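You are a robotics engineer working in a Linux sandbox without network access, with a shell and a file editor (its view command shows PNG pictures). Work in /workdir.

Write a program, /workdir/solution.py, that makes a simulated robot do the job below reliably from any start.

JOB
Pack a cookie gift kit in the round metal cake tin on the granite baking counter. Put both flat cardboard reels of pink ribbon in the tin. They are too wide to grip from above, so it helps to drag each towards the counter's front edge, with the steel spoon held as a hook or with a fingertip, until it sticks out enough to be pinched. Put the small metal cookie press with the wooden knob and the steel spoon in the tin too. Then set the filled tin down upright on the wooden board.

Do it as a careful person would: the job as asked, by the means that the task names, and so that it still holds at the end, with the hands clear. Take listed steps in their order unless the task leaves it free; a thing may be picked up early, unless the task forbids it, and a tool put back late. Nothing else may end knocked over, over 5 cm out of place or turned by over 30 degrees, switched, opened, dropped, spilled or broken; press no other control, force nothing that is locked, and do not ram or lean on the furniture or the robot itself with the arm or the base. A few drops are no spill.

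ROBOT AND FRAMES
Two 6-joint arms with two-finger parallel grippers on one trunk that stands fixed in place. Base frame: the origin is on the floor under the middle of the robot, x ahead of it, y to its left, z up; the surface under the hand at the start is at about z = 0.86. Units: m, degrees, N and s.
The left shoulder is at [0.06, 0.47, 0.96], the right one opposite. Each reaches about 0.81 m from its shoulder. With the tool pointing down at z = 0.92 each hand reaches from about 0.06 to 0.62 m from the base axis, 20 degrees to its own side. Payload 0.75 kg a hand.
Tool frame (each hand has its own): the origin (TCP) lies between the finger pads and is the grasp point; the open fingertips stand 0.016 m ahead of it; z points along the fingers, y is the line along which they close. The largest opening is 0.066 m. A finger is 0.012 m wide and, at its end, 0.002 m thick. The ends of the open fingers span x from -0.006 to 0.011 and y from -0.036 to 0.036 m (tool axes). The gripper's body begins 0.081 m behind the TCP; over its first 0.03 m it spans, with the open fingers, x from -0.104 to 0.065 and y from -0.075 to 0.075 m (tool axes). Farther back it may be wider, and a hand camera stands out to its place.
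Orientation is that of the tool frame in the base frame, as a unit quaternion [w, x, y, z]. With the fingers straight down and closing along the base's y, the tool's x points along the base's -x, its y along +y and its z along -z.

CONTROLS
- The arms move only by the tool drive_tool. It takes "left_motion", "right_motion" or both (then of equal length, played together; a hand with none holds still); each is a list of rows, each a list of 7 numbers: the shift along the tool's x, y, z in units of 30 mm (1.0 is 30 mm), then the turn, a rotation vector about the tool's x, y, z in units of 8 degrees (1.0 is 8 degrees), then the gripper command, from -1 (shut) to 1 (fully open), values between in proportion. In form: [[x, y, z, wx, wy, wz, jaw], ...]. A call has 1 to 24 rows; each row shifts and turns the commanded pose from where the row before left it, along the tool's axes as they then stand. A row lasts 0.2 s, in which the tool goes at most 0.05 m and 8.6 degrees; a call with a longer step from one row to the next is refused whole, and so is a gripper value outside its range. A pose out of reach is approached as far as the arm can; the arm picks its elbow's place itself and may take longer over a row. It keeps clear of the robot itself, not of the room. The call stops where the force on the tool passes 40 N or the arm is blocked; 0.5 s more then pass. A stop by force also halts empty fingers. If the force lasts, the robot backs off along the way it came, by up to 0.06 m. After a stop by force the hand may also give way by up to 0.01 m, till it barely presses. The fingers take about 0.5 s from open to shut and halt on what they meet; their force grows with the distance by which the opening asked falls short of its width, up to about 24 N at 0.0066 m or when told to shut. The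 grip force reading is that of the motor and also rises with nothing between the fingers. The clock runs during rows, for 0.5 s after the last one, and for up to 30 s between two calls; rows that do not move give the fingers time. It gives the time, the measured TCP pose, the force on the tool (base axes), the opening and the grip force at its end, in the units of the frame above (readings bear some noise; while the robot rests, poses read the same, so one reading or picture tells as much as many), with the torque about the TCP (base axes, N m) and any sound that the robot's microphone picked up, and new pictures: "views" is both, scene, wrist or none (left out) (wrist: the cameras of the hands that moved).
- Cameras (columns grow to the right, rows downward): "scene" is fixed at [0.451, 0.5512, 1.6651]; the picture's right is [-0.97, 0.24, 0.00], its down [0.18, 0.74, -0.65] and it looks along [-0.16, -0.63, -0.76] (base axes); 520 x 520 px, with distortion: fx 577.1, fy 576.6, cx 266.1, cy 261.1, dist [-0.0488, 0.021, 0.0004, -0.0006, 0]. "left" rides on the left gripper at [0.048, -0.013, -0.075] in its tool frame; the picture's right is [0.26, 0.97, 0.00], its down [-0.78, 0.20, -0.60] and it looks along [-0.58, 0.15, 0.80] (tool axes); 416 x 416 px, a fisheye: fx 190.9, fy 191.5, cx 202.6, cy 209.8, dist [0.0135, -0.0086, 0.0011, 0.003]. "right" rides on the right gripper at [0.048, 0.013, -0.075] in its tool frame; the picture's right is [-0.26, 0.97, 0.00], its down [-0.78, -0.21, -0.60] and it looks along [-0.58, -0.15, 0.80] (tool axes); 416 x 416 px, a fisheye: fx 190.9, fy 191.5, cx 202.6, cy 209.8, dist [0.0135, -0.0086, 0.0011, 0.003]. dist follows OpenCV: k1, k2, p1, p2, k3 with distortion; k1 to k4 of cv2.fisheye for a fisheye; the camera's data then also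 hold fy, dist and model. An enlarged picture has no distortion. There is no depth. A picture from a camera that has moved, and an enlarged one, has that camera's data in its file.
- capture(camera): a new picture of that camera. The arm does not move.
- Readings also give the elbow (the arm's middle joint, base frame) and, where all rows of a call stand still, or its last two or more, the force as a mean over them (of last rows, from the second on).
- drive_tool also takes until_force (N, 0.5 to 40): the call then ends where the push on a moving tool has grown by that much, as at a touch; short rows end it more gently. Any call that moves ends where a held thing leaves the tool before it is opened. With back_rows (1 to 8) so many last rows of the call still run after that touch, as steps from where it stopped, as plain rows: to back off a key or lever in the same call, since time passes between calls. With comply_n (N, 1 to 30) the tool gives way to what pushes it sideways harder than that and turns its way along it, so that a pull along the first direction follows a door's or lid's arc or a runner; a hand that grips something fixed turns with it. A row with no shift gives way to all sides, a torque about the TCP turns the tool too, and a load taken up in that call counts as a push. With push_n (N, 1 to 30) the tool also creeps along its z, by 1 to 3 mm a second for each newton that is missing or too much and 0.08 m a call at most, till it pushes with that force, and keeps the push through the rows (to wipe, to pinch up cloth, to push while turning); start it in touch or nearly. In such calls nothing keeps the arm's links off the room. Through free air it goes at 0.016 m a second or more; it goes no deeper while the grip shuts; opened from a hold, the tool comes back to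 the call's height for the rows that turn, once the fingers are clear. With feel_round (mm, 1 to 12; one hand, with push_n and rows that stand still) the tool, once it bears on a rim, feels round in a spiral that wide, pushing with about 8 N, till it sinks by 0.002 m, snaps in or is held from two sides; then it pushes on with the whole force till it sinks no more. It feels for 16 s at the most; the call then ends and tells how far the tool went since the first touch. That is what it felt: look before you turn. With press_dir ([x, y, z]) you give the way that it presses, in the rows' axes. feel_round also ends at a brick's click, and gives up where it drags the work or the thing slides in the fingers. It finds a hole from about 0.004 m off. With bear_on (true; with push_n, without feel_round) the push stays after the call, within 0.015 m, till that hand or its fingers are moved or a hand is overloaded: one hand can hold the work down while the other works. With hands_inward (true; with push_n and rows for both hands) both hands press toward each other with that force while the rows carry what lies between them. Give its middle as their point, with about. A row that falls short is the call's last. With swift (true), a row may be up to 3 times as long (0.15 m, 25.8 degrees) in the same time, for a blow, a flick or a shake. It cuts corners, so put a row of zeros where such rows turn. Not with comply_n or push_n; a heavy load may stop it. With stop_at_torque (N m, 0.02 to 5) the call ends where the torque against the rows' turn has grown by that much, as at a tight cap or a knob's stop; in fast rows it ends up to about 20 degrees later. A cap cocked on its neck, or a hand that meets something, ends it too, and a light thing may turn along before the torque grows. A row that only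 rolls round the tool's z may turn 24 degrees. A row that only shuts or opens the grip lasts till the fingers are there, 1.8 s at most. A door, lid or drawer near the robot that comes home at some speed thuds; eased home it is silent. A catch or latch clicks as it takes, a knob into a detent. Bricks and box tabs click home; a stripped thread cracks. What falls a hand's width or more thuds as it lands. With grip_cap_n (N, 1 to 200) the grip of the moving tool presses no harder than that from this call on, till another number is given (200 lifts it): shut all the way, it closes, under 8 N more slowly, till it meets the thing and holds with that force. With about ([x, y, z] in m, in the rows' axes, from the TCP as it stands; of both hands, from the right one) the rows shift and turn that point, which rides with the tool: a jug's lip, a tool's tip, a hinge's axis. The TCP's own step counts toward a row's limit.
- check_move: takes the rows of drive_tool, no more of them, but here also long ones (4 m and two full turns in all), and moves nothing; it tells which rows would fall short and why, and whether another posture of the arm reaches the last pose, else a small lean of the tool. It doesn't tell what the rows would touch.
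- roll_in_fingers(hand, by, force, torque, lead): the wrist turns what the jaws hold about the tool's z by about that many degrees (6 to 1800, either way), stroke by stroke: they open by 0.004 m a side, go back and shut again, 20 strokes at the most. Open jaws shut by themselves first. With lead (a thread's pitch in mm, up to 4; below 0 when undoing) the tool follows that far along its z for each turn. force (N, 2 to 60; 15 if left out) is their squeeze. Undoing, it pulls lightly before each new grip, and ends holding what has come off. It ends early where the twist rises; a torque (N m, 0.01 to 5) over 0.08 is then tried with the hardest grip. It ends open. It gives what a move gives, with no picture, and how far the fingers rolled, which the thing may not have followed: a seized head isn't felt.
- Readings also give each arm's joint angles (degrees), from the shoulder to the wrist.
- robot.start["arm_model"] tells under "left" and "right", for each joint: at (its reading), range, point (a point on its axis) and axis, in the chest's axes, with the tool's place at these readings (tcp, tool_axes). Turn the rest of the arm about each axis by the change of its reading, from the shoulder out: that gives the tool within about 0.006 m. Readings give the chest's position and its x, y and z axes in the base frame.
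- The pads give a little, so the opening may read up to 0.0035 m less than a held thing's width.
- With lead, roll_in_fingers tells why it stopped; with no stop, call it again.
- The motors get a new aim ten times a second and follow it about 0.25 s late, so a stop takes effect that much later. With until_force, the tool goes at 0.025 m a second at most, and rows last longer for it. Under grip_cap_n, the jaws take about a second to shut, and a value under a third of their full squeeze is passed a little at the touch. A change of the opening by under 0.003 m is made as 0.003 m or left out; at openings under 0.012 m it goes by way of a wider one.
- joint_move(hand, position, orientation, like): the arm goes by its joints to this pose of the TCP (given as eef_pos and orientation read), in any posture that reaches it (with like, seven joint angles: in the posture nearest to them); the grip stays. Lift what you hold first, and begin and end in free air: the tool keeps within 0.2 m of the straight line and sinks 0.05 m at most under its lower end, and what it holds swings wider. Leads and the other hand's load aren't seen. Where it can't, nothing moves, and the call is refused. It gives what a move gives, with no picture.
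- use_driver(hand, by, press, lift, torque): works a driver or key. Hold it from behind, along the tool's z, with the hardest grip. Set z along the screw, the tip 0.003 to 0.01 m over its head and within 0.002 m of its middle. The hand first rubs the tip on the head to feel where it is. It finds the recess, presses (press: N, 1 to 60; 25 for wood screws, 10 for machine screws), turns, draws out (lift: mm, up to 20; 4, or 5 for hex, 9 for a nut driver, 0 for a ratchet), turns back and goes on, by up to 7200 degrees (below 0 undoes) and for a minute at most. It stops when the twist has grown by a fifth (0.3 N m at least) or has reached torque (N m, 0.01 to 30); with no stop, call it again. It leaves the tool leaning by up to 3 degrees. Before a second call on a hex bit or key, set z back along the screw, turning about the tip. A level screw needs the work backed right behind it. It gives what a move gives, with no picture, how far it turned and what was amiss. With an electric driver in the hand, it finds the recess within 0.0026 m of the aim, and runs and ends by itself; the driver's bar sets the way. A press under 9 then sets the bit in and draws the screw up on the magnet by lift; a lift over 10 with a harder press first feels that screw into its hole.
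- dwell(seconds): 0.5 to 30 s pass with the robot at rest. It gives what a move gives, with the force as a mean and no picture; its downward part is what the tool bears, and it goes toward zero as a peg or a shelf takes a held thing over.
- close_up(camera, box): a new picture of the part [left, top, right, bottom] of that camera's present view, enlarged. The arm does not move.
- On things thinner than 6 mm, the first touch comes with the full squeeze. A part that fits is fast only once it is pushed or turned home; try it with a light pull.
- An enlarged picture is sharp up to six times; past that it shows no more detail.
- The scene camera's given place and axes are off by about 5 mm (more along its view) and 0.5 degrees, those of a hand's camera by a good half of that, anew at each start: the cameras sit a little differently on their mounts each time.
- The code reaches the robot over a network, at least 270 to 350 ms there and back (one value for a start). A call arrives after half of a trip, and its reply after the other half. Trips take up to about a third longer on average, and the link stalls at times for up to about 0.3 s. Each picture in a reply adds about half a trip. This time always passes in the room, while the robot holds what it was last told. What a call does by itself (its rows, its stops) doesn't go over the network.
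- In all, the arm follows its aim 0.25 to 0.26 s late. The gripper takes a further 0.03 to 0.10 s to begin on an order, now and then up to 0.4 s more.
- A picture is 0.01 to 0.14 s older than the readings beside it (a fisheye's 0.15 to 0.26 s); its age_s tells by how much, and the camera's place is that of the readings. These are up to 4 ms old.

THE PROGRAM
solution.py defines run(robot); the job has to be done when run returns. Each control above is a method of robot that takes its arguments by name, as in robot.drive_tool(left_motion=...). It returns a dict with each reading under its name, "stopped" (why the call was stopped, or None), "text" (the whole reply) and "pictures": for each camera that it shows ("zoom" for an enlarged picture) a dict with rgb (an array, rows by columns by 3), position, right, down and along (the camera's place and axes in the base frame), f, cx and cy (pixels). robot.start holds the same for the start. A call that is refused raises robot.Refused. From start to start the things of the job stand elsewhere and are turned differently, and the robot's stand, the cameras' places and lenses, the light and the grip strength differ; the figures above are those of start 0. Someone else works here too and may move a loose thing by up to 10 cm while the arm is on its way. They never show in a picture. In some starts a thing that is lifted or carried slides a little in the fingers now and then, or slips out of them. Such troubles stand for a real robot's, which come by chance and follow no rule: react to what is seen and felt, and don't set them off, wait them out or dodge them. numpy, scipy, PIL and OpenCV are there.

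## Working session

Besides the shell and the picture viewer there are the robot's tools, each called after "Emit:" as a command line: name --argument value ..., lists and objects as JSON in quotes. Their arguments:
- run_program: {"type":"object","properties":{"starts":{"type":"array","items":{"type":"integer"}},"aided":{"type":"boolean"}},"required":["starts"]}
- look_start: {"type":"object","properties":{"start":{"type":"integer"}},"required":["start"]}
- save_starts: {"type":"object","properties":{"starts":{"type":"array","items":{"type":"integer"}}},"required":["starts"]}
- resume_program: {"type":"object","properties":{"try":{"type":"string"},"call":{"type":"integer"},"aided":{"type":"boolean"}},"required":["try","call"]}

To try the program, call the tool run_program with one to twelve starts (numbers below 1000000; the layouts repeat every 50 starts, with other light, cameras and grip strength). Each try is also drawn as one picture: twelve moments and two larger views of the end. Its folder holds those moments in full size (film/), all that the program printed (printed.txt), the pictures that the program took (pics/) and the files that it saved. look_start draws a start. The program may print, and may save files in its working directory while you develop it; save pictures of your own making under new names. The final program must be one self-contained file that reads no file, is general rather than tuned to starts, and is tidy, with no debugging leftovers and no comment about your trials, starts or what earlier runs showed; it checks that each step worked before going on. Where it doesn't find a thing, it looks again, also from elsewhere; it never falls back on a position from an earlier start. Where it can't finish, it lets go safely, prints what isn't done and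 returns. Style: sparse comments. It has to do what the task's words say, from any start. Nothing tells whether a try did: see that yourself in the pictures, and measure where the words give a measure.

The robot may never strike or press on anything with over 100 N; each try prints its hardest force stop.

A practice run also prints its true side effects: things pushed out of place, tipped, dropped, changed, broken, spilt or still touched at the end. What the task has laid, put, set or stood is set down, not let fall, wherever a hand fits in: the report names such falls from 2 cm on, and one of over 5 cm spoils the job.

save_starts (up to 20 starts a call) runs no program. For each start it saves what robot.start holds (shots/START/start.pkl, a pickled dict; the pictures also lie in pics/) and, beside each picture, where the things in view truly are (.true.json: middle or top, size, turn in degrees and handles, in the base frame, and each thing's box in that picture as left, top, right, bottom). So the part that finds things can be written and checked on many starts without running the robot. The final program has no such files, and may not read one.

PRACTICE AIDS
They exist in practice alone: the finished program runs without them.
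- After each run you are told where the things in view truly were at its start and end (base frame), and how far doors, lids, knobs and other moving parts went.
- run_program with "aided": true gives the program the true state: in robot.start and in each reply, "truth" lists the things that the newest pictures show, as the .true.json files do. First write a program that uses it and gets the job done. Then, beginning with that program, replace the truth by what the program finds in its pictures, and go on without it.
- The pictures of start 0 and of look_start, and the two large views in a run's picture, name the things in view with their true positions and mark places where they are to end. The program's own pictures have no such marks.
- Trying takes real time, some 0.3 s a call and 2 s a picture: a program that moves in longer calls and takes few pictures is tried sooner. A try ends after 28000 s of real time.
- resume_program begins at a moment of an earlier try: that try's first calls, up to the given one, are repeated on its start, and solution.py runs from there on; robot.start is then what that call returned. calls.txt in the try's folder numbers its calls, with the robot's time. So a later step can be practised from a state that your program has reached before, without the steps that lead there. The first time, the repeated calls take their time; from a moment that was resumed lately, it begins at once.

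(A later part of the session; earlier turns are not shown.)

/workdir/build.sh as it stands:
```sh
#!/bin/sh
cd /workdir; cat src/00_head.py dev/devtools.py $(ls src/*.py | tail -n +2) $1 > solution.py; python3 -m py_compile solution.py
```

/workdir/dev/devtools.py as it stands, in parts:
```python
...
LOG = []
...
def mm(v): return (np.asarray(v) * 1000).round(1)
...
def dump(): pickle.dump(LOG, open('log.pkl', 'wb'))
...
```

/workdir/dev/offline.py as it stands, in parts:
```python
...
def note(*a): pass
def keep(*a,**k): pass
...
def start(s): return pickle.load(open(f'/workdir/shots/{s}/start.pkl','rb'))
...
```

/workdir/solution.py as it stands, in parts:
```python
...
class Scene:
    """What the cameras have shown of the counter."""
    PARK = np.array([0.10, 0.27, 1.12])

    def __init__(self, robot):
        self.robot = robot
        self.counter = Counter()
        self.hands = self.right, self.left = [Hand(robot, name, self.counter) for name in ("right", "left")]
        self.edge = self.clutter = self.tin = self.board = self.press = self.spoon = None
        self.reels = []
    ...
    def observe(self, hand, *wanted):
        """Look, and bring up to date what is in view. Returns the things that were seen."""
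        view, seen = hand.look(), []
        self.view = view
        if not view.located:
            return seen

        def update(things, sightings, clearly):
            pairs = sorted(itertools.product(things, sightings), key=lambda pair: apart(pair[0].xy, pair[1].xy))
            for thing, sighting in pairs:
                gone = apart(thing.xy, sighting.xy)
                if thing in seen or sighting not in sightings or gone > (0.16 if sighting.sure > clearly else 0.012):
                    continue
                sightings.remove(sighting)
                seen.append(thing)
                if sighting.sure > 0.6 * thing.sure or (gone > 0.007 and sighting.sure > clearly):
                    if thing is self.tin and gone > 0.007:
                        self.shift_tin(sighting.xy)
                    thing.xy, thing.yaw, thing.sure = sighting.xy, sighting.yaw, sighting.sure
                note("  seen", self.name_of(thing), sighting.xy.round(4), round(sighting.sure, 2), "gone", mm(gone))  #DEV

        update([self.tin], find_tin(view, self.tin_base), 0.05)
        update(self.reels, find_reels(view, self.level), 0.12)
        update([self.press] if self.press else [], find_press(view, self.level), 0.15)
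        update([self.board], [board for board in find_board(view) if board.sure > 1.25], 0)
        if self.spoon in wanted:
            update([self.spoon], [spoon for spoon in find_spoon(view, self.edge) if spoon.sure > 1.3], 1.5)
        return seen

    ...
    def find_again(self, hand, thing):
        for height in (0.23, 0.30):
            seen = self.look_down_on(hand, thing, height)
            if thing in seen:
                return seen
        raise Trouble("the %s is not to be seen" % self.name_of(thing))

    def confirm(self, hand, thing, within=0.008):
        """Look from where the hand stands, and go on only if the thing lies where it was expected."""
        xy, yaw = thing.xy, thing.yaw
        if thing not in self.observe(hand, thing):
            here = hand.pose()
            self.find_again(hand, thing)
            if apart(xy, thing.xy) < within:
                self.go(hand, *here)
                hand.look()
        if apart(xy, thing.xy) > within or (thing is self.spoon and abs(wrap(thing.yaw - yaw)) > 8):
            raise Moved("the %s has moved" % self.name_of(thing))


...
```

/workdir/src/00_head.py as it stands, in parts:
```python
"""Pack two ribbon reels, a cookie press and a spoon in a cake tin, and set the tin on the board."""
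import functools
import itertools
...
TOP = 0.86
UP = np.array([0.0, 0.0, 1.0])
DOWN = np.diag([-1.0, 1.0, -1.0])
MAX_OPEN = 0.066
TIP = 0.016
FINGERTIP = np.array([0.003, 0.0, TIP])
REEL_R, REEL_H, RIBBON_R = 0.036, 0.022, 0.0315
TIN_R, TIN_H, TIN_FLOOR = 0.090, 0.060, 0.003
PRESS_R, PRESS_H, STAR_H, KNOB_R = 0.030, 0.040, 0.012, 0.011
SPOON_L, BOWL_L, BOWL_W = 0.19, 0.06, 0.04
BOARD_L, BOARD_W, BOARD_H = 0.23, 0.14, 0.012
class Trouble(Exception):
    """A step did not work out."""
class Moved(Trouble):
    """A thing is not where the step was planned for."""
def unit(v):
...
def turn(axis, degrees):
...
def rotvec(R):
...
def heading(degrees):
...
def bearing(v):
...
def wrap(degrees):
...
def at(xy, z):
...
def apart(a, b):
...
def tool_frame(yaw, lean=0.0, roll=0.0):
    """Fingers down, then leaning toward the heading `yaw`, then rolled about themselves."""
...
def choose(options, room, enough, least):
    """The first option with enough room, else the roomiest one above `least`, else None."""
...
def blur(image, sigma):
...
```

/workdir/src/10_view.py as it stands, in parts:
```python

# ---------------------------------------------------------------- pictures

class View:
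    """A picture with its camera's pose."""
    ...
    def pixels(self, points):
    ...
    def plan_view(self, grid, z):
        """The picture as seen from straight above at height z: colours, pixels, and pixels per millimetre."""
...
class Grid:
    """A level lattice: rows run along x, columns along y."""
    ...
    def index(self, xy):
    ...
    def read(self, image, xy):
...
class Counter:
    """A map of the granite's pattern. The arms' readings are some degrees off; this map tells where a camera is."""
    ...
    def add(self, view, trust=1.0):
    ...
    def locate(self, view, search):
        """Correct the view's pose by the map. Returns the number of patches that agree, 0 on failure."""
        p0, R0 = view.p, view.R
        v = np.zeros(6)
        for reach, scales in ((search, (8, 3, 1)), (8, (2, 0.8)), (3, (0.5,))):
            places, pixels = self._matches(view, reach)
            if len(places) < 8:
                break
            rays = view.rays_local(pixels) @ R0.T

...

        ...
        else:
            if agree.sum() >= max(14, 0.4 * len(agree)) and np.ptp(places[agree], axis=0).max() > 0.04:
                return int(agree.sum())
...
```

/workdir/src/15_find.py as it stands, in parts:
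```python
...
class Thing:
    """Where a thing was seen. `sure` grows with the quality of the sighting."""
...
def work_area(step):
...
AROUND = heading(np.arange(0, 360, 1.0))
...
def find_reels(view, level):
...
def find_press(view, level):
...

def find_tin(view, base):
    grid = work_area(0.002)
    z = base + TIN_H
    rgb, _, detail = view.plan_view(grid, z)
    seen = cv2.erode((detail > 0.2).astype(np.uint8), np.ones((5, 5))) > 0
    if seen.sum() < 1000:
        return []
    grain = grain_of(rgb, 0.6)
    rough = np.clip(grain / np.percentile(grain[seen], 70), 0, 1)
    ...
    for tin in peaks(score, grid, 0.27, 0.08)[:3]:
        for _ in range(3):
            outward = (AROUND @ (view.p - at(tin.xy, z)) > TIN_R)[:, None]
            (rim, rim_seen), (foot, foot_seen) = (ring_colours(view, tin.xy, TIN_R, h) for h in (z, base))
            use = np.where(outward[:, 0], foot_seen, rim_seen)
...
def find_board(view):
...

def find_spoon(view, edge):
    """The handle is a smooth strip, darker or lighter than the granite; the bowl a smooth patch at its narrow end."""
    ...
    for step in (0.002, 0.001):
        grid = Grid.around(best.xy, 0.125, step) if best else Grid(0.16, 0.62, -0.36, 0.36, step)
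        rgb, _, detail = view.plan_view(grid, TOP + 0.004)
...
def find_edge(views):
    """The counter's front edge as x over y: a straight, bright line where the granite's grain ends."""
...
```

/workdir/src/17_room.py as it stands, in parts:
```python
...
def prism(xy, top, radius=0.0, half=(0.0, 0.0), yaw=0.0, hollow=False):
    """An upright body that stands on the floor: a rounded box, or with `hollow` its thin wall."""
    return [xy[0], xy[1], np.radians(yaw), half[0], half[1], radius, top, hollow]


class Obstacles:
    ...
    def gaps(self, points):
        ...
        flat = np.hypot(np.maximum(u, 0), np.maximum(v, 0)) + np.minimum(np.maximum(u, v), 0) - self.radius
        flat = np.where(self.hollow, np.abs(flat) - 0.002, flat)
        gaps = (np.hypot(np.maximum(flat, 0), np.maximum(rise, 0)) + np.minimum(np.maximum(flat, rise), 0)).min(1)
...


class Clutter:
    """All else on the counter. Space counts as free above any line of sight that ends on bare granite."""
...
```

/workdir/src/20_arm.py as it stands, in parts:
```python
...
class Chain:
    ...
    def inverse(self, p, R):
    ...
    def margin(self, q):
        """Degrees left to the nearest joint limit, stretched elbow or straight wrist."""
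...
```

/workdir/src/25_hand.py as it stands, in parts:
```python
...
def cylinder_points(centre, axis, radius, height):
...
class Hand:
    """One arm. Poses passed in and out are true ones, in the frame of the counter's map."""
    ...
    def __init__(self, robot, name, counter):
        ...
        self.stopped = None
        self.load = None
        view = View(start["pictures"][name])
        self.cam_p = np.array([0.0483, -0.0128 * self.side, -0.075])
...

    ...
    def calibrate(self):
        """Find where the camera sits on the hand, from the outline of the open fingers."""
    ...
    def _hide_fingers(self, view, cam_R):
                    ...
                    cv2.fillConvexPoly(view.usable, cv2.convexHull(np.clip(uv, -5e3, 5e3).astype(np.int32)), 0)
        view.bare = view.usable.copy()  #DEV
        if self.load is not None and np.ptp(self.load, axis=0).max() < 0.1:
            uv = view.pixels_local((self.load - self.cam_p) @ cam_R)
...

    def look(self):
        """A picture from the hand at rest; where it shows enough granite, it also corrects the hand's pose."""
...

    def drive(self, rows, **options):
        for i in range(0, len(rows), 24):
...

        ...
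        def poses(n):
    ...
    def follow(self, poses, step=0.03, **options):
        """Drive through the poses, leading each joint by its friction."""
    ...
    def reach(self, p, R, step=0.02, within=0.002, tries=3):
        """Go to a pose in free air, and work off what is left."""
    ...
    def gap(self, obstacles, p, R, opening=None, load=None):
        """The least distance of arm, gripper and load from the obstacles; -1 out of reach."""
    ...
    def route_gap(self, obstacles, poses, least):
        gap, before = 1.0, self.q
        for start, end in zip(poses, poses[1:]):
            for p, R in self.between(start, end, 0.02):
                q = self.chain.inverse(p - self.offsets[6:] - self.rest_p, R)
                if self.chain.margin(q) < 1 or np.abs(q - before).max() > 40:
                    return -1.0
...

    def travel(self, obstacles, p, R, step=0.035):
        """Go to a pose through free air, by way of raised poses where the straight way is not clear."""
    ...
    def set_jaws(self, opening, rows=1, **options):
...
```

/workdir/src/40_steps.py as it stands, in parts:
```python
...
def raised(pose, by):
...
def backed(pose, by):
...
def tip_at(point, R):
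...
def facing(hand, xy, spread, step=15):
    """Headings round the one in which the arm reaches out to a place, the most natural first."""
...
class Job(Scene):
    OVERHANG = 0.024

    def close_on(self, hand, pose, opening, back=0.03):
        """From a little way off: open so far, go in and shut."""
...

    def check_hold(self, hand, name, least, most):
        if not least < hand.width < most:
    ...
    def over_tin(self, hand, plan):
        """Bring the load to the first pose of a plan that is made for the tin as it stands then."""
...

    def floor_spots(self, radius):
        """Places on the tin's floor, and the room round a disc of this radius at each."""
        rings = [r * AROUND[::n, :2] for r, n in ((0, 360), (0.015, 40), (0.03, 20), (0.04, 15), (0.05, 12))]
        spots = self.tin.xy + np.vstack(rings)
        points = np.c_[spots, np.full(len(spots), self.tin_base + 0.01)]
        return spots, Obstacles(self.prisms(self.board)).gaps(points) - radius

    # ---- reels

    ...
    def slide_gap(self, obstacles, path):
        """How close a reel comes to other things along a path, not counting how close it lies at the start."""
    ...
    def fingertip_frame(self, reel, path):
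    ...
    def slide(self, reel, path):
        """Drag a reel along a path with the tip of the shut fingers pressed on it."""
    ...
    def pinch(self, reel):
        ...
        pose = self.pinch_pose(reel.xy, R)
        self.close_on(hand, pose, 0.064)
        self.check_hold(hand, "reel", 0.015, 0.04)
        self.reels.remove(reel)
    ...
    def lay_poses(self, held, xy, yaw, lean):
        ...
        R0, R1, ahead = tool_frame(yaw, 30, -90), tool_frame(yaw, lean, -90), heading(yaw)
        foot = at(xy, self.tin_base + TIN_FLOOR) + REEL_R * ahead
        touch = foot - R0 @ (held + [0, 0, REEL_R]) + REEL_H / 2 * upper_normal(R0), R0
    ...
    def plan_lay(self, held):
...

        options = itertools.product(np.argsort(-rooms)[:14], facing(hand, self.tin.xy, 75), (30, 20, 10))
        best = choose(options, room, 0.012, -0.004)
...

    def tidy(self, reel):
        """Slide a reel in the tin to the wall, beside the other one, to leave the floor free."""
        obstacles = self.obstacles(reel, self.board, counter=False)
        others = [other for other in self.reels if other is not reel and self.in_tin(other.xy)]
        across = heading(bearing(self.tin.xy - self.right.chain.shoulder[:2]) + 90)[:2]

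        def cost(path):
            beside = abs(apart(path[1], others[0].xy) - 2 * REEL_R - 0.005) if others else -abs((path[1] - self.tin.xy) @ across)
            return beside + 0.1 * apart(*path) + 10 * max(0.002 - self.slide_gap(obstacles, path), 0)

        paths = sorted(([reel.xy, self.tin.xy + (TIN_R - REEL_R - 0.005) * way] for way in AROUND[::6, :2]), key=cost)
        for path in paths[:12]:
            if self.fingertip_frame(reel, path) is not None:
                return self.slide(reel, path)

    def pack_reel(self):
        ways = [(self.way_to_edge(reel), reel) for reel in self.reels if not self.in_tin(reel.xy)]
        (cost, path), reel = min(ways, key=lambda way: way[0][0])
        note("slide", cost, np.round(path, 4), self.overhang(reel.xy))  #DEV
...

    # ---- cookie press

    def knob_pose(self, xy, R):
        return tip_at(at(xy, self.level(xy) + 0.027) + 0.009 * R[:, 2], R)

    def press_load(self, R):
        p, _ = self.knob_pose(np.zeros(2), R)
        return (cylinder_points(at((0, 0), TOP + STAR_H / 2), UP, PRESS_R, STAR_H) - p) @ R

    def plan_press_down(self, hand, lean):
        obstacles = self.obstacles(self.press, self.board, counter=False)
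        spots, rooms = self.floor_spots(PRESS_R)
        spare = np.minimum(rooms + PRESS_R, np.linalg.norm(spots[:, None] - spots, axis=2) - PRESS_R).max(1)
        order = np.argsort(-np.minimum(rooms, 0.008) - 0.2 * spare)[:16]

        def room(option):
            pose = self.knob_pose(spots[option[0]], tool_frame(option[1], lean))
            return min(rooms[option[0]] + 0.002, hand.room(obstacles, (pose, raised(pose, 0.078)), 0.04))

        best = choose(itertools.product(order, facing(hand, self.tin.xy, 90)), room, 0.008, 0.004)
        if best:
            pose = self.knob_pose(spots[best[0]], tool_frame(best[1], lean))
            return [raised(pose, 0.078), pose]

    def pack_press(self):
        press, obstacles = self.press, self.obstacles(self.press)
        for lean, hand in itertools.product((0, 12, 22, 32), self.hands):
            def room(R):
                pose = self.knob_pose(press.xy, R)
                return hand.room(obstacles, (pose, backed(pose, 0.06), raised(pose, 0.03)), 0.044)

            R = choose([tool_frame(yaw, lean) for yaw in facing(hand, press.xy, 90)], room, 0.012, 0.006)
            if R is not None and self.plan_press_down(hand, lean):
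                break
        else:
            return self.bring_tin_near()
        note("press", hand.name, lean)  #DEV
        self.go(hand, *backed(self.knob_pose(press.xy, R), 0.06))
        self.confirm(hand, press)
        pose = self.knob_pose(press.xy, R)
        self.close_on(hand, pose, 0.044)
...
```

```bash
cd /workdir && python3 - <<'EOF'
def sub(p,a,b,n=1):
    s=open(p).read(); assert a in s,(p,a); open(p,'w').write(s.replace(a,b) if n==0 else s.replace(a,b,n))
def cut(p,a,b,new):
    s=open(p).read(); i=s.index(a); j=s.index(b,i) if b else len(s); open(p,'w').write(s[:i]+new+s[j:])
sub('src/00_head.py','TIN_R, TIN_H, TIN_FLOOR = 0.090, 0.060, 0.003','TIN_R, TIN_INSIDE, TIN_H, TIN_FLOOR = 0.090, 0.082, 0.060, 0.003')
sub('src/10_view.py','''            if agree.sum() >= max(14, 0.4 * len(agree)) and np.ptp(places[agree], axis=0).max() > 0.04:''',
'''            if agree.sum() >= max(20, 0.4 * len(agree)) and np.linalg.eigvalsh(np.cov(places[agree, :2].T))[0] > 0.012 ** 2:''')
sub('src/17_room.py','''"""An upright body that stands on the floor: a rounded box, or with `hollow` its thin wall."""''','''"""An upright body that stands on the floor: a rounded box, or with `hollow` the tin's wall."""''')
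sub('src/17_room.py','''        flat = np.where(self.hollow, np.abs(flat) - 0.002, flat)''','''        flat = np.where(self.hollow, np.maximum(flat, TIN_INSIDE - TIN_R - flat), flat)''')
sub('src/25_hand.py','''        view.bare = view.usable.copy()  #DEV
''','')
sub('src/25_hand.py','''        self.load = None
        view =''','''        self.load = self.taken = None
        view =''')
sub('src/15_find.py','''def find_spoon(view, edge):''','''def find_spoon(view, edge, tin):''')
sub('src/15_find.py','''Grid(0.16, 0.62, -0.36, 0.36, step)''','''Grid(0.16, 0.60, -0.36, 0.36, step)''')
sub('src/15_find.py','''        if seen.sum() < 1000:
            return []
        grey = blur(np.sqrt''','''        for z in np.linspace(0, TIN_H, 4):
            shadow = view.p + (points - view.p) * (1 - z / (view.p[2] - TOP))
            seen &= np.linalg.norm(shadow[..., :2] - tin.xy, axis=-1) > TIN_R + 0.003
        if seen.sum() < 1000:
            return []
        grey = blur(np.sqrt''')
EOF
cat > src/30_job.py <<'EOF'


# ---------------------------------------------------------------- what is where

def spoon_outline():
    """Points of the spoon's underside; its x axis runs from its middle to its bowl."""
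    bowl = AROUND[::30] * [BOWL_L / 2, BOWL_W / 2, 0] + [(SPOON_L - BOWL_L) / 2, 0, -0.002]
    return np.vstack([bowl, np.linspace([-SPOON_L / 2, 0, 0], [SPOON_L / 2 - BOWL_L, 0, 0], 14)])


class Scene:
    """What the cameras have shown of the counter."""
    PARK = np.array([0.10, 0.27, 1.12])
    # Places to look from: x, y, z and lean. The left hand takes those with y > 0.
    ROUND = [(0.30, 0.15, 1.08, 0), (0.42, 0.06, 1.06, 18), (0.33, 0.07, 1.08, 0),
             (0.36, -0.30, 1.08, 0), (0.47, -0.18, 1.06, 12), (0.34, -0.08, 1.08, 0)]
    WIDER = [(0.27, 0.27, 1.03, 0), (0.40, 0.14, 1.02, 10), (0.52, 0.03, 1.02, 35), (0.27, 0.03, 1.01, 0),
             (0.42, -0.04, 1.02, 12), (0.55, -0.12, 1.04, 28), (0.45, -0.33, 1.04, 0), (0.28, -0.20, 1.01, 0)]

    def __init__(self, robot):
        self.robot = robot
        self.counter = Counter()
        self.hands = self.right, self.left = [Hand(robot, name, self.counter) for name in ("right", "left")]
        self.edge = self.clutter = self.tin = self.board = self.press = self.spoon = self.view = None
        self.reels = []

    def things(self):
        return [thing for thing in (self.tin, self.board, self.press, self.spoon, *self.reels) if thing]

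    def name_of(self, thing):
        return next((name for name in ("tin", "board", "press", "spoon") if getattr(self, name) is thing), "reel")

    def in_tin(self, xy):
        return self.tin is not None and apart(xy, self.tin.xy) < TIN_R

    def contents(self):
        return [thing for thing in (*self.reels, self.press, self.spoon) if thing and self.in_tin(thing.xy)]

    def on_board(self, xy, inset=0.0):
        if self.board is None:
            return False
        along, across = np.abs(at(xy - self.board.xy, 0) @ turn(UP, self.board.yaw))[:2]
        return along < BOARD_L / 2 - inset and across < BOARD_W / 2 - inset

    def ground(self, xy):
        return TOP + BOARD_H * self.on_board(xy)

    def level(self, xy):
        """The height of the counter, the board or the tin's floor at a place."""
        return self.ground(self.tin.xy) + TIN_FLOOR if self.in_tin(xy) else self.ground(xy)

    def support(self, xy):
        return self.level(xy) + REEL_H * any(apart(xy, reel.xy) < REEL_R for reel in self.reels)

    def shift_tin(self, xy, turned=0.0):
        for thing in self.contents():
            thing.xy = xy + turn(UP, turned)[:2, :2] @ (thing.xy - self.tin.xy)
            thing.yaw, thing.sure = thing.yaw + turned, 0
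        self.tin.xy = np.array(xy)

    def prisms(self, *without):
        prisms = [prism(reel.xy, self.level(reel.xy) + REEL_H, REEL_R) for reel in self.reels if reel not in without]
        if self.tin and self.tin not in without:
            prisms.append(prism(self.tin.xy, self.ground(self.tin.xy) + TIN_H, TIN_R, hollow=True))
        if self.board and self.board not in without:
            prisms.append(prism(self.board.xy, TOP + BOARD_H, 0, (BOARD_L / 2, BOARD_W / 2), self.board.yaw))
        if self.press and self.press not in without:
            xy, base = self.press.xy, self.support(self.press.xy)
            prisms += [prism(xy, base + STAR_H, PRESS_R), prism(xy, base + PRESS_H, KNOB_R)]
        if self.spoon and self.spoon not in without:
            xy, yaw = self.spoon.xy, self.spoon.yaw
            for s, radius in ((0.065, BOWL_W / 2), (0.02, 0.006), (-0.015, 0.006), (-0.05, 0.006), (-0.08, 0.006)):
                top = self.level(xy) + 0.008 + self.in_tin(xy) * (0.044 - 0.25 * s)
                prisms.append(prism(xy + s * heading(yaw)[:2], top, radius, (0.012, 0), yaw))
        return prisms

    def obstacles(self, *without, counter=True):
        prisms = self.prisms(*without) + [prism((-0.1, 0), 0.81, 0, (0.27, 0.62))]
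        if counter:
            yaw = -np.degrees(np.arctan(self.edge[1]))
            prisms.append(prism(at((self.edge(0), 0), 0) + 0.5 * heading(yaw), TOP, 0, (0.5, 2), yaw))
        return Obstacles(prisms, self.clutter)

    def move(self, hand, p, R, *without):
        if self.clutter:
            hand.travel(self.obstacles(*without), p, R)
        else:
            hand.follow([(p, R)], 0.04)

    def park(self, hand):
        place = self.PARK * [1, hand.side, 1]
        if np.linalg.norm(hand.pose()[0] - place) > 0.04:
            self.move(hand, place, DOWN)

    def go(self, hand, p, R, *without):
        self.park(self.left if hand is self.right else self.right)
        self.move(hand, p, R, *without)

    def map_counter(self):
        scene = View(self.robot.start["pictures"]["scene"])
        self.counter.add(scene, 0.3)
        for hands in ((), self.hands):
            for hand in hands:
                self.park(hand)
            for y in (-0.22, 0.12):
                middle = np.array([0.41, y, TOP])
                half = min(0.27 * scene.f[0] / np.linalg.norm(middle - scene.p), scene.size / 2)
                u, v = np.clip(scene.pixels(middle), half, scene.size - half)
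                box = [int(u - half), int(v - half), int(u + half), int(v + half)]
                self.counter.add(View(self.robot.close_up(camera="scene", box=box)["pictures"]["zoom"]))

    def look_from(self, stops):
        views = []
        for x, y, z, lean in stops:
            hand = self.left if y > 0 else self.right
            pose = np.array([x, y, z]), tool_frame(-25 * hand.side * (lean > 0), lean)
            if self.clutter and hand.gap(self.obstacles(), *pose) < 0.01:
                continue
            self.go(hand, *pose)
            view = hand.look()
            if not self.clutter:
                hand.open_views.append(view)
            if view.located:
                views.append(view)
                if not self.clutter:
                    self.counter.add(view)
        return views

    def take_stock(self, views):
        """Find everything anew. Only what was put in the tin, and the board under it, may stay hidden."""
        def sightings(least, find, *more):
            return sorted((t for view in views for t in find(view, *more) if t.sure > least), key=lambda t: -t.sure)

        covered = self.tin and self.board and apart(self.tin.xy, self.board.xy) < 0.17
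        self.board = next(iter(sightings(1.25 if covered else 0.9, find_board)), self.board if covered else None)
        tin = next(iter(sightings(0.035, find_tin, self.ground)), None)
        if tin is None:
            return False
        if self.tin:
            self.shift_tin(tin.xy)
        self.tin, packed = tin, self.contents()
        reels = sightings(0.09, find_reels, self.level) + [reel for reel in self.reels if reel in packed]
        self.reels = []
        for reel in reels:
            if len(self.reels) < 2 and all(apart(reel.xy, other.xy) > 0.04 for other in self.reels):
                self.reels.append(reel)
        if self.press in packed:
            self.press = next(iter(sightings(0.15, find_press, self.support)), self.press)
        else:
            self.press = next(iter(sightings(0.08, find_press, self.support)), None)
        if self.spoon in packed:
            self.spoon = next(iter(sightings(1.6, find_spoon, self.edge, tin)), self.spoon)
        else:
            self.spoon = next(iter(sightings(1.35, find_spoon, self.edge, tin)), None)
        note("survey", self.edge.c, [(self.name_of(t), t.xy.round(4), round(t.sure, 2), round(t.yaw)) for t in self.things()])  #DEV
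        return len(self.things()) == 6

    def survey(self):
        """Look over the whole counter with both hands, and from more places if anything is missing."""
        views = []
        for stops in (self.ROUND, self.WIDER):
            views += self.look_from(stops)
            self.edge = self.edge or find_edge(views)
            complete = self.edge and self.take_stock(views)
            if self.edge and self.tin and not self.clutter:
                self.clutter = Clutter(views, self.edge, Obstacles(self.prisms() + [prism(self.tin.xy, TOP, TIN_R)]))
                LOG.append(dict(tag="clutter", height=self.clutter.height))  #DEV
                for hand in self.hands:
                    hand.calibrate()
            if complete:
                return
        if not self.clutter:
            raise Trouble("the tin or the counter's edge is not to be seen")

    def observe(self, hand):
        """Look, and bring up to date what is in view. Returns the things that were seen."""
        view = self.view = hand.look()
        seen = []

        def update(things, sightings, clearly):
            pairs = itertools.product(filter(None, things), sightings)
            for thing, sighting in sorted(pairs, key=lambda pair: apart(pair[0].xy, pair[1].xy)):
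                gone = apart(thing.xy, sighting.xy)
                if thing in seen or sighting not in sightings or gone > (0.16 if sighting.sure > clearly else 0.012):
                    continue
                sightings.remove(sighting)
                seen.append(thing)
                if sighting.sure > 0.6 * thing.sure or (gone > 0.007 and sighting.sure > clearly):
                    if thing is self.tin and gone > 0.004:
                        self.shift_tin(sighting.xy)
                    thing.xy, thing.yaw, thing.sure = sighting.xy, sighting.yaw, sighting.sure
                note("  seen", self.name_of(thing), sighting.xy.round(4), round(sighting.yaw), round(sighting.sure, 2), "gone", mm(gone))  #DEV

        update([self.board], [board for board in find_board(view) if board.sure > 1.25], 0)
        update([self.tin], find_tin(view, self.ground), 0.05)
        update(self.reels, find_reels(view, self.level), 0.12)
        update([self.press], find_press(view, self.support), 0.15)
        if self.spoon and not self.in_tin(self.spoon.xy):
            update([self.spoon], [spoon for spoon in find_spoon(view, self.edge, self.tin) if spoon.sure > 1.3], 1.55)
        return seen

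    def look_down_on(self, hand, thing, height):
        obstacles, now = self.obstacles(), hand.pose()[1]

        def pose(R):
            aside = height * (-UP - unit(R @ [-0.08, 0, 1])) * [1, 1, 0]
            return at(thing.xy, TOP + height) + aside - R @ hand.cam_p, R

        frames = sorted(((lean + 0.1 * np.degrees(np.linalg.norm(rotvec(now.T @ R))), R)
                         for lean, yaw, roll in itertools.product(range(0, 41, 10), range(-60, 61, 30), (0, -90, 90))
                         for R in [tool_frame(yaw, lean, roll)]), key=lambda pair: pair[0])
        view = choose([pose(R) for _, R in frames], lambda pose: hand.gap(obstacles, *pose, load=hand.load), 0.02, 0.005)
        if view is None:
            return []
        self.go(hand, *view)
        return self.observe(hand)

    def find_again(self, hand, thing):
        for height in (0.23, 0.30):
            seen = self.look_down_on(hand, thing, height)
            if thing in seen:
                return seen
        raise Trouble("the %s is not to be seen" % self.name_of(thing))

    def confirm(self, hand, thing, within=0.008):
        """Look from where the hand stands, and go on only if all lies where it was expected."""
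        before, yaw = [(other, other.xy) for other in self.things()], thing.yaw
        here = hand.pose()
        elsewhere = thing not in self.observe(hand)
        if elsewhere:
            self.find_again(hand, thing)
        for other, xy in before:
            if apart(xy, other.xy) > (within if other is thing else 0.025):
                raise Moved("the %s has moved" % self.name_of(other))
        if thing is self.spoon and abs(wrap(thing.yaw - yaw)) > 8:
            raise Moved("the spoon has turned")
        if elsewhere:
            self.go(hand, *here)
            self.view = hand.look()
EOF
python3 - <<'EOF'
def sub(p,a,b,n=1):
    s=open(p).read(); assert a in s,(p,a); open(p,'w').write(s.replace(a,b) if n==0 else s.replace(a,b,n))
p='/workdir/src/15_find.py'
sub(p,'''def find_tin(view, base):
    grid = work_area(0.002)
    z = base + TIN_H
    rgb, _, detail = view.plan_view(grid, z)''','''def find_tin(view, ground):
    grid = work_area(0.002)
    rgb, _, detail = view.plan_view(grid, TOP + TIN_H + 0.002)''')
sub(p,'''        for _ in range(3):
            outward =''','''        for _ in range(3):
            base, z = ground(tin.xy), ground(tin.xy) + TIN_H
            outward =''')
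EOF
```

```text
(no output)
```

```bash
cd /workdir && python3 - <<'EOF'
def sub(p,a,b,n=1):
    s=open(p).read(); assert a in s,(p,a); open(p,'w').write(s.replace(a,b) if n==0 else s.replace(a,b,n))
def cut(p,a,b,new):
    s=open(p).read(); i=s.index(a); j=s.index(b,i) if b else len(s); open(p,'w').write(s[:i]+new+s[j:])
p='src/25_hand.py'
sub(p,'''        gap, before = 1.0, self.q
''','''        gap, before = 1.0, self.chain.inverse(poses[0][0] - self.offsets[6:] - self.rest_p, poses[0][1])
''')
sub(p,'''                if self.chain.margin(q) < 1 or np.abs(q - before).max() > 40:''','''                if self.chain.margin(q) < 1 or (before is not None and np.abs(q - before).max() > 40):''')
p='src/40_steps.py'
cut(p,'    def close_on(','    def check_hold','''    def close_on(self, hand, pose, opening, before):
        hand.set_jaws(opening)
        hand.reach(*before)
        hand.follow([pose], 0.008)
        hand.set_jaws(0, 4)
        hand.taken = pose

    def let_go(self, hand, pose, opening, rise=0.075):
        hand.load = None
        hand.set_jaws(opening, 3)
        hand.follow([raised(pose, rise)], 0.012)
        hand.set_jaws(MAX_OPEN)

    def withdraw(self, hand):
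        """Put back whatever is still held, and get the hand clear."""
        if hand.load is not None and hand.width > 0.0015:
            try:
                self.move(hand, *raised(hand.taken, 0.04), *[self.tin, *self.contents()] * (len(hand.load) > 100))
                hand.follow([hand.taken], 0.006)
            except Trouble:
                hand.follow([raised(hand.pose(), TOP + TIP - hand.pose()[0][2])], 0.006, until_force=15)
        hand.load, pose = None, hand.pose()
        if pose[0][2] < TOP + 0.11:
            hand.set_jaws(hand.width + 0.018, 2)
            pose = backed(pose, 0.035 * (pose[1][2, 2] > -0.6))
            hand.follow([pose, raised(pose, TOP + 0.11 - pose[0][2])], 0.012)
        hand.set_jaws(MAX_OPEN)

''')
cut(p,'    def floor_spots(','    # ---- reels','''    def floor_spots(self, radius):
        """Places on the tin's floor, and the room round a disc of this radius at each."""
        rings = [r * AROUND[::n, :2] for r, n in ((0, 360), (0.015, 40), (0.028, 15), (0.036, 12), (0.044, 10))]
        spots = self.tin.xy + np.vstack(rings)
        points = np.c_[spots, np.full(len(spots), self.level(self.tin.xy) + 0.005)]
        return spots, Obstacles(self.prisms(self.board, self.spoon)).gaps(points) - radius

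''')
sub(p,'''        self.close_on(hand, pose, 0.064)
''','''        self.close_on(hand, pose, 0.064, backed(pose, 0.03))
''')
sub(p,'''        foot = at(xy, self.tin_base + TIN_FLOOR) + REEL_R * ahead''','''        foot = at(xy, self.level(xy)) + REEL_R * ahead''')
sub(p,'''np.argsort(-rooms)[:14], facing(hand, self.tin.xy, 75)''','''np.argsort(-rooms)[:20], facing(hand, self.tin.xy, 75)''')
cut(p,'    def tidy(','    def pack_reel','''    def tidy(self, reel):
        """Slide a reel in the tin to the wall, beside the other one, to leave the floor free."""
        across = heading(bearing(self.tin.xy - self.right.chain.shoulder[:2]) + 90)[:2]
        other = next((other for other in self.reels if other is not reel and self.in_tin(other.xy)), None)

        def cost(path):
            place = abs(apart(path[1], other.xy) - 2 * REEL_R - 0.002) if other else -abs((path[1] - self.tin.xy) @ across)
            return place + 0.2 * apart(*path) + 10 * max(-0.002 - self.slide_gap(obstacles, path), 0)

        for _ in range(2):
            obstacles = self.obstacles(reel, self.board, counter=False)
            paths = sorted(([reel.xy, self.tin.xy + (TIN_INSIDE - REEL_R) * way] for way in AROUND[::4, :2]), key=cost)
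            path = next((path for path in paths[:15] if self.fingertip_frame(reel, path) is not None), None)
            if path is None or apart(*path) < 0.005:
                return
            self.slide(reel, path)

''')
cut(p,'    # ---- cookie press',None,'''    # ---- cookie press

    def knob_pose(self, xy, R):
        return tip_at(at(xy, self.support(xy) + 0.027) + 0.009 * R[:, 2], R)

    def press_load(self, pose):
        star = cylinder_points(at(self.press.xy, self.support(self.press.xy) + STAR_H / 2), UP, PRESS_R, STAR_H)
        return (star - pose[0]) @ pose[1]

    def plan_press_down(self, hand, lean, stacked):
        """Poses over and on the roomiest place of the tin's floor or, if allowed, on a reel."""
        obstacles = self.obstacles(self.press, self.board, counter=False)
        spots, rooms = self.floor_spots(PRESS_R)
        places = [(spots[i], rooms[i]) for i in np.argsort(-rooms)[:8]]
        if stacked:
            places += [(0.8 * reel.xy + 0.2 * self.tin.xy, 0.003) for reel in self.reels if self.in_tin(reel.xy)]

        def room(option):
            (xy, spare), yaw = option
            pose = self.knob_pose(xy, tool_frame(yaw, lean))
            return min(spare + 0.002, hand.room(obstacles, (pose, raised(pose, 0.078)), 0.04))

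        best = choose(itertools.product(places, facing(hand, self.tin.xy, 135)), room, min(rooms.max(), 0.008) + 0.001 + stacked, 0.004)
        note("press down", hand.name, lean, mm(rooms.max()), best, best and mm(room(best)))  #DEV
        if best:
            pose = self.knob_pose(best[0][0], tool_frame(best[1], lean))
            return [raised(pose, 0.078), pose]

    def plan_press(self, stacked):
        obstacles = self.obstacles(self.press)
        for lean, hand in itertools.product((0, 10, 18, 26, 34), self.hands):
            def room(R):
                pose = self.knob_pose(self.press.xy, R)
                return hand.room(obstacles, (pose, backed(pose, 0.06), raised(pose, 0.03)), 0.044)

            R = choose([tool_frame(yaw, lean) for yaw in facing(hand, self.press.xy, 90)], room, 0.012, 0.006)
            if R is not None and self.plan_press_down(hand, lean, stacked):
                return hand, lean, R

    def pack_press(self):
        press, plan = self.press, self.plan_press(self.floor_spots(PRESS_R)[1].max() < 0.003)
        if plan is None and self.bring_tin_near():
            return
        plan = plan or self.plan_press(True)
        if plan is None:
            raise Trouble("the press is out of reach")
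        hand, lean, R = plan
        note("press", hand.name, lean)  #DEV
        self.go(hand, *backed(self.knob_pose(press.xy, R), 0.06))
        self.confirm(hand, press)
        pose = self.knob_pose(press.xy, R)
        self.close_on(hand, pose, 0.044, backed(pose, 0.03))
        self.check_hold(hand, "press", 0.01, 0.027)
        hand.load, self.press = self.press_load(pose), None
        hand.follow([raised(pose, 0.03)], 0.01)
        hand.look()  #DEV
        over, down = self.over_tin(hand, lambda: self.plan_press_down(hand, lean, False) or self.plan_press_down(hand, lean, True))
        self.check_hold(hand, "press", 0.01, 0.027)
        hand.reach(*raised(down, 0.068))
        hand.reach(*raised(down, 0.028), 0.012)
        hand.follow([raised(down, -0.001)], 0.006)
        self.let_go(hand, down, 0.04)
        self.press = Thing(down[0] + down[1] @ (FINGERTIP - 0.009 * UP), 0)
        self.find_again(hand, self.press)

    # ---- spoon

    def spoon_pose(self, grip, middle, frame):
        """The tool's pose for a grip (place along the handle, lean, roll) on a spoon whose x axis runs to its bowl."""
        along, lean, roll = grip
        return tip_at(middle + frame @ [along, 0, -0.003], frame @ tool_frame(0, lean, roll))

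    def spoon_rests(self):
        """Ways for the spoon to lie, with its handle on the rim and its bowl on the floor or a reel."""
        wall = Obstacles([prism(self.tin.xy, 2, TIN_R, hollow=True)])
        rests, outline, floor = [], spoon_outline(), self.level(self.tin.xy)
        for yaw, aside, inside in itertools.product(range(0, 360, 10), (0, -0.015, 0.015, -0.03, 0.03), (0.16, 0.148)):
            rim = at(self.tin.xy, floor + TIN_H - TIN_FLOOR + 0.002)
            rim += turn(UP, yaw) @ [-np.sqrt(TIN_R ** 2 - aside ** 2), aside, 0]
            bowl = rim + (inside - BOWL_L / 2) * heading(yaw)
            under = [reel for reel in self.reels if apart(reel.xy, bowl) < 0.018]
            drop = rim[2] - 0.003 - floor - REEL_H * len(under)
            frame = turn(UP, yaw) @ turn([0, 1, 0], np.degrees(np.arcsin(drop / inside)))
            middle = rim + frame[:, 0] * (inside - SPOON_L / 2)
            points = middle + outline @ frame.T
            things = Obstacles(self.prisms(self.tin, self.board, self.spoon, *under) + [prism(self.tin.xy, 0)])
            rests.append((min(things.gaps(points).min(), wall.gaps(points[:12]).min()), middle, frame))
        return sorted(rests, key=lambda rest: -min(rest[0], 0.008) - 0.002 * rest[2][1, 0])

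    def plan_spoon_down(self, hand, grip, rests):
        obstacles = self.obstacles(self.spoon, self.board, counter=False)

        def room(rest):
            pose = self.spoon_pose(grip, *rest[1:])
            return min(rest[0] + 0.003, hand.room(obstacles, (pose, raised(pose, 0.075)), 0.022))

        best = choose(rests[:70], room, 0.008, 0.002)
        note("spoon down", hand.name, grip, best and (mm(best[0]), mm(room(best)), best[2][:, 0].round(2)))  #DEV
        if best:
            pose = self.spoon_pose(grip, *best[1:])
            return [raised(pose, 0.075), pose, best[1:]]

    def pack_spoon(self):
        spoon, rests = self.spoon, self.spoon_rests()
        obstacles = self.obstacles(spoon, *[self.board] * self.on_board(spoon.xy), counter=False)

        def pick(grip):
            return self.spoon_pose(grip, at(spoon.xy, self.ground(spoon.xy) + 0.003), turn(UP, spoon.yaw))

        for lean, hand, along, roll in itertools.product((0, 12, -12, 22, -22), self.hands[::-1], (0, -0.02, 0.018), (0, 180)):
            grip = along, lean, roll
            room = hand.room(obstacles, (pick(grip), backed(pick(grip), 0.08)), 0.026)
            if room > 0.005 and self.plan_spoon_down(hand, grip, rests):
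                break
        else:
            if self.bring_tin_near():
                return
            raise Trouble("the spoon is out of reach")
        note("spoon", hand.name, grip)  #DEV
        self.go(hand, *backed(pick(grip), 0.08))
        self.confirm(hand, spoon, 0.015)
        pose = pick(grip)
        self.close_on(hand, raised(pose, -0.002), 0.026, backed(pose, 0.015))
        hand.look()  #DEV
        hand.load = (at(spoon.xy, TOP + 0.003) + spoon_outline() @ turn(UP, spoon.yaw).T - pose[0]) @ pose[1]
        hand.follow([raised(pose, 0.025)], 0.008)
        hand.look()  #DEV
        self.check_hold(hand, "spoon", 0.002, 0.014)
        self.spoon = None
        over, down, (middle, frame) = self.over_tin(hand, lambda: self.plan_spoon_down(hand, grip, self.spoon_rests()))
        self.check_hold(hand, "spoon", 0.002, 0.014)
        hand.reach(*raised(down, 0.065))
        hand.reach(*raised(down, 0.012), 0.012)
        hand.follow([raised(down, 0.001)], 0.006)
        hand.look()  #DEV
        self.let_go(hand, down, 0.022)
        self.spoon = Thing(middle, 0, bearing(frame[:, 0]))
        self.find_again(hand, self.tin)

    # ---- tin

    def wall_pose(self, grip, xy, turned=0.0, tilt=0.0):
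        """The tool's pose for a grip (bearing on the rim, way along it, lean) on the tin's wall."""
        side, way, lean = grip
        outward = heading(side + turned)
        point = at(xy, self.ground(xy) + TIN_H - 0.034) + (TIN_R - 0.003) * outward
        return tip_at(point, turn(np.cross(UP, outward), tilt) @ tool_frame(side + turned + way, lean))

    def carry_poses(self, grip, goal, turned):
        """The tin sags in the fingers, so the hand tilts it up by as much."""
        height = max(self.ground(self.tin.xy), self.ground(goal)) + 0.024
        return [raised(self.wall_pose(grip, xy, angle, self.SAG), height - self.ground(xy))
                for xy, angle in ((self.tin.xy, 0), (goal, turned))]

    def plan_carry(self, hand, goals):
        """A grip on the tin's wall, a goal and a turn of the tin on the way there."""
        near, far = self.obstacles(self.tin), self.obstacles(self.tin, self.board, *self.contents(), counter=False)
        toward = bearing(hand.chain.shoulder[:2] - self.tin.xy)
        sticks_out = np.zeros((0, 3))
        if self.spoon in self.contents():
            sticks_out = at(self.spoon.xy, self.level(self.tin.xy) + 0.07) - SPOON_L / 2 * heading([self.spoon.yaw])
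        grips = []
        for lean, off, way in itertools.product((0, 15, -15, 25), sorted(range(-90, 91, 15), key=abs), (90, -90)):
            grip = toward + off, way, lean
            pose = self.wall_pose(grip, self.tin.xy)
            if hand.room(near, (pose, raised(pose, 0.06)), 0.024) > 0.002:
                grips.append((grip, (sticks_out - pose[0]) @ pose[1]))

        def room(option):
            (grip, load), goal, turned = option
            pose, way = self.wall_pose(grip, goal, turned), self.carry_poses(grip, goal, turned)
            gap = min(hand.room(far, (pose, *way), 0.024, load), hand.gap(far, *raised(pose, 0.06), 0.024))
            return gap if gap < 0.006 or hand.route_gap(far, way, -0.5) > -0.5 else -1

        for goal in goals:
            plan = choose(itertools.product(grips[:24], [goal], (0, 30, -30, 60, -60, 90, -90)), room, 0.025, 0.008)
            if plan:
                return plan[0][0], goal, plan[2]

    def carry_tin(self, hand, grip, goal, turned):
        note("carry", hand.name, grip, goal, turned)  #DEV
        tin, planned = self.tin, self.tin.xy
        self.find_again(hand, tin)
        if apart(planned, tin.xy) > 0.012:
            raise Moved("the tin has moved")
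        self.go(hand, *raised(self.wall_pose(grip, tin.xy), 0.06))
        self.confirm_wall(hand)
        pose, down = self.wall_pose(grip, tin.xy), self.wall_pose(grip, goal, turned)
        self.close_on(hand, pose, 0.024, raised(pose, 0.045))
        self.check_hold(hand, "tin", 0.001, 0.008)
        hand.load = (cylinder_points(at(tin.xy, self.ground(tin.xy) + TIN_H / 2), UP, TIN_R, TIN_H) - pose[0]) @ pose[1]
        up, over = self.carry_poses(grip, goal, turned)
        hand.reach(*up, 0.008, 0.004, 2)
        hand.glance()  #DEV
        hand.reach(*over, 0.015)
        hand.glance()  #DEV
        self.check_hold(hand, "tin", 0.001, 0.008)
        hand.trim[:] = 0
        hand.follow([raised(down, -0.001)], 0.005)
        hand.glance()  #DEV
        self.let_go(hand, down, 0.024, 0.06)
        self.shift_tin(goal, turned)
        tin.sure = 0
        self.find_again(hand, tin)

    def confirm_wall(self, hand):
        xy = self.tin.xy
        self.observe(hand)
        if apart(xy, self.tin.xy) > 0.008:
            raise Moved("the tin has moved")

    def bring_tin_near(self):
        """Move the tin along the counter to where both hands reach it better. Returns whether there was such a place."""
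        obstacles = self.obstacles(self.tin, *self.contents(), counter=False)
        spots = Grid(0.3, 0.56, -0.3, 0.12, 0.01).points(TOP + 0.005).reshape(-1, 3)
        spots = spots[(obstacles.gaps(spots) > TIN_R + 0.02) & (spots[:, 0] > self.edge(spots[:, 1]) + TIN_R + 0.02), :2]

        def stretch(xy):
            return max(apart(xy, hand.chain.shoulder) for hand in self.hands) + 0.1 * apart(xy, self.tin.xy)

        def clear(xy):
            gaps = obstacles.gaps(np.linspace(at(self.tin.xy, TOP + 0.02), at(xy, TOP + 0.02), 12)) - TIN_R
            return gaps.min() > min(gaps[0] - 0.002, 0.01)

        goals = [xy for xy in sorted(spots, key=stretch) if stretch(xy) < stretch(self.tin.xy) - 0.015 and clear(xy)]
        for hand in self.hands:
            plan = self.plan_carry(hand, goals[:12])
            if plan:
                self.carry_tin(hand, *plan)
                return True
        return False

    def set_tin_on_board(self):
        self.find_again(self.left, self.board)
        along = heading(self.board.yaw)[:2] * np.sign(heading(self.board.yaw)[0])
        spots = [self.board.xy + a * along + b * along[::-1] * [-1, 1]
                 for b in (0, -0.008, 0.008) for a in (-0.01, -0.02, -0.03)]
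        rim = TIN_R * AROUND[::10] + [0, 0, TOP + TIN_H]
        goals = sorted(spots, key=lambda xy: -min(self.clutter.gaps(rim + at(xy, 0)).min(), 0.015))
        note("goals", np.round(goals[:3], 3).tolist(), [mm(self.clutter.gaps(rim + at(xy, 0)).min()) for xy in goals])  #DEV
        for hand in self.hands[::-1]:
            plan = self.plan_carry(hand, goals[:4])
            if plan:
                return self.carry_tin(hand, *plan)
        if not self.bring_tin_near():
            raise Trouble("the tin cannot be carried to the board")

    # ---- the whole

    def open_steps(self):
        """What is left to do, in order: its name, and the step unless the thing for it is missing."""
        steps = []
        loose = [reel for reel in self.reels if not self.in_tin(reel.xy)]
        if loose or len(self.reels) < 2:
            steps.append(("both reels in the tin", loose and self.pack_reel))
        for name, thing, step in (("press", self.press, self.pack_press), ("spoon", self.spoon, self.pack_spoon)):
            if thing not in self.contents():
                steps.append(("the %s in the tin" % name, thing and step))
        if not (self.tin and self.on_board(self.tin.xy, 0.05)):
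            steps.append(("the tin on the board", self.tin and self.board and self.set_tin_on_board))
        return steps

    def get_clear(self):
        for hand in self.hands:
            for _ in range(3):
                try:
                    self.withdraw(hand)
                    break
                except Trouble as trouble:
                    print(trouble)

    def work(self):
        self.map_counter()
        failures, known, name = collections.Counter(), False, "a look round"
        for _ in range(50):
            try:
                if not known:
                    name = "a look round"
                    self.survey()
                    known = True
                name, step = next((s for s in self.open_steps() if s[1] and failures[s[0]] < 5), (None, None))
                if step is None:
                    break
                note("=====", name)  #DEV
                step()
            except Moved as news:
                print(news)
                note("MOVED", news)  #DEV
            except (Trouble, self.robot.Refused) as trouble:
                print(trouble)
                note("TROUBLE", trouble)  #DEV
                failures[name] += 1
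                known = False
                self.get_clear()
                if failures["a look round"] > 2:
                    break
                if sum(failures.values()) > 2: break  #DEV


def run(robot):
    job = Job(robot)
    try:
        job.work()
    finally:
        job.get_clear()
        for hand in job.hands:
            try:
                job.park(hand)
            except Trouble as trouble:
                print(trouble)
        left = [name for name, _ in job.open_steps()]
        print("Not done: " + "; ".join(left) if left else "Done.")
        dump()  #DEV
''')
sub(p,'    OVERHANG = 0.024\n','    OVERHANG = 0.024\n    SAG = 7\n')
sub('src/00_head.py','import functools','import collections\nimport functools')
sub('src/25_hand.py','''    def drive(self, rows, **options):''','''    def glance(self):  #DEV
        reply = self.drive([[0.0] * 6 + [self.jaw]], views="wrist")  #DEV
        note(self.name, "glance", len(LOG), [(t["centre"], t["tilt"]) for t in reply.get("truth", []) if "tin" in t["name"].split()])  #DEV
        keep("glance", self, View(reply["pictures"][self.name]), truth=reply.get("truth"))  #DEV

    def drive(self, rows, **options):''')
EOF
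grep -n "tin_base\|observe(hand, " src/*.py; ./build.sh; echo built
```

```text
built
```

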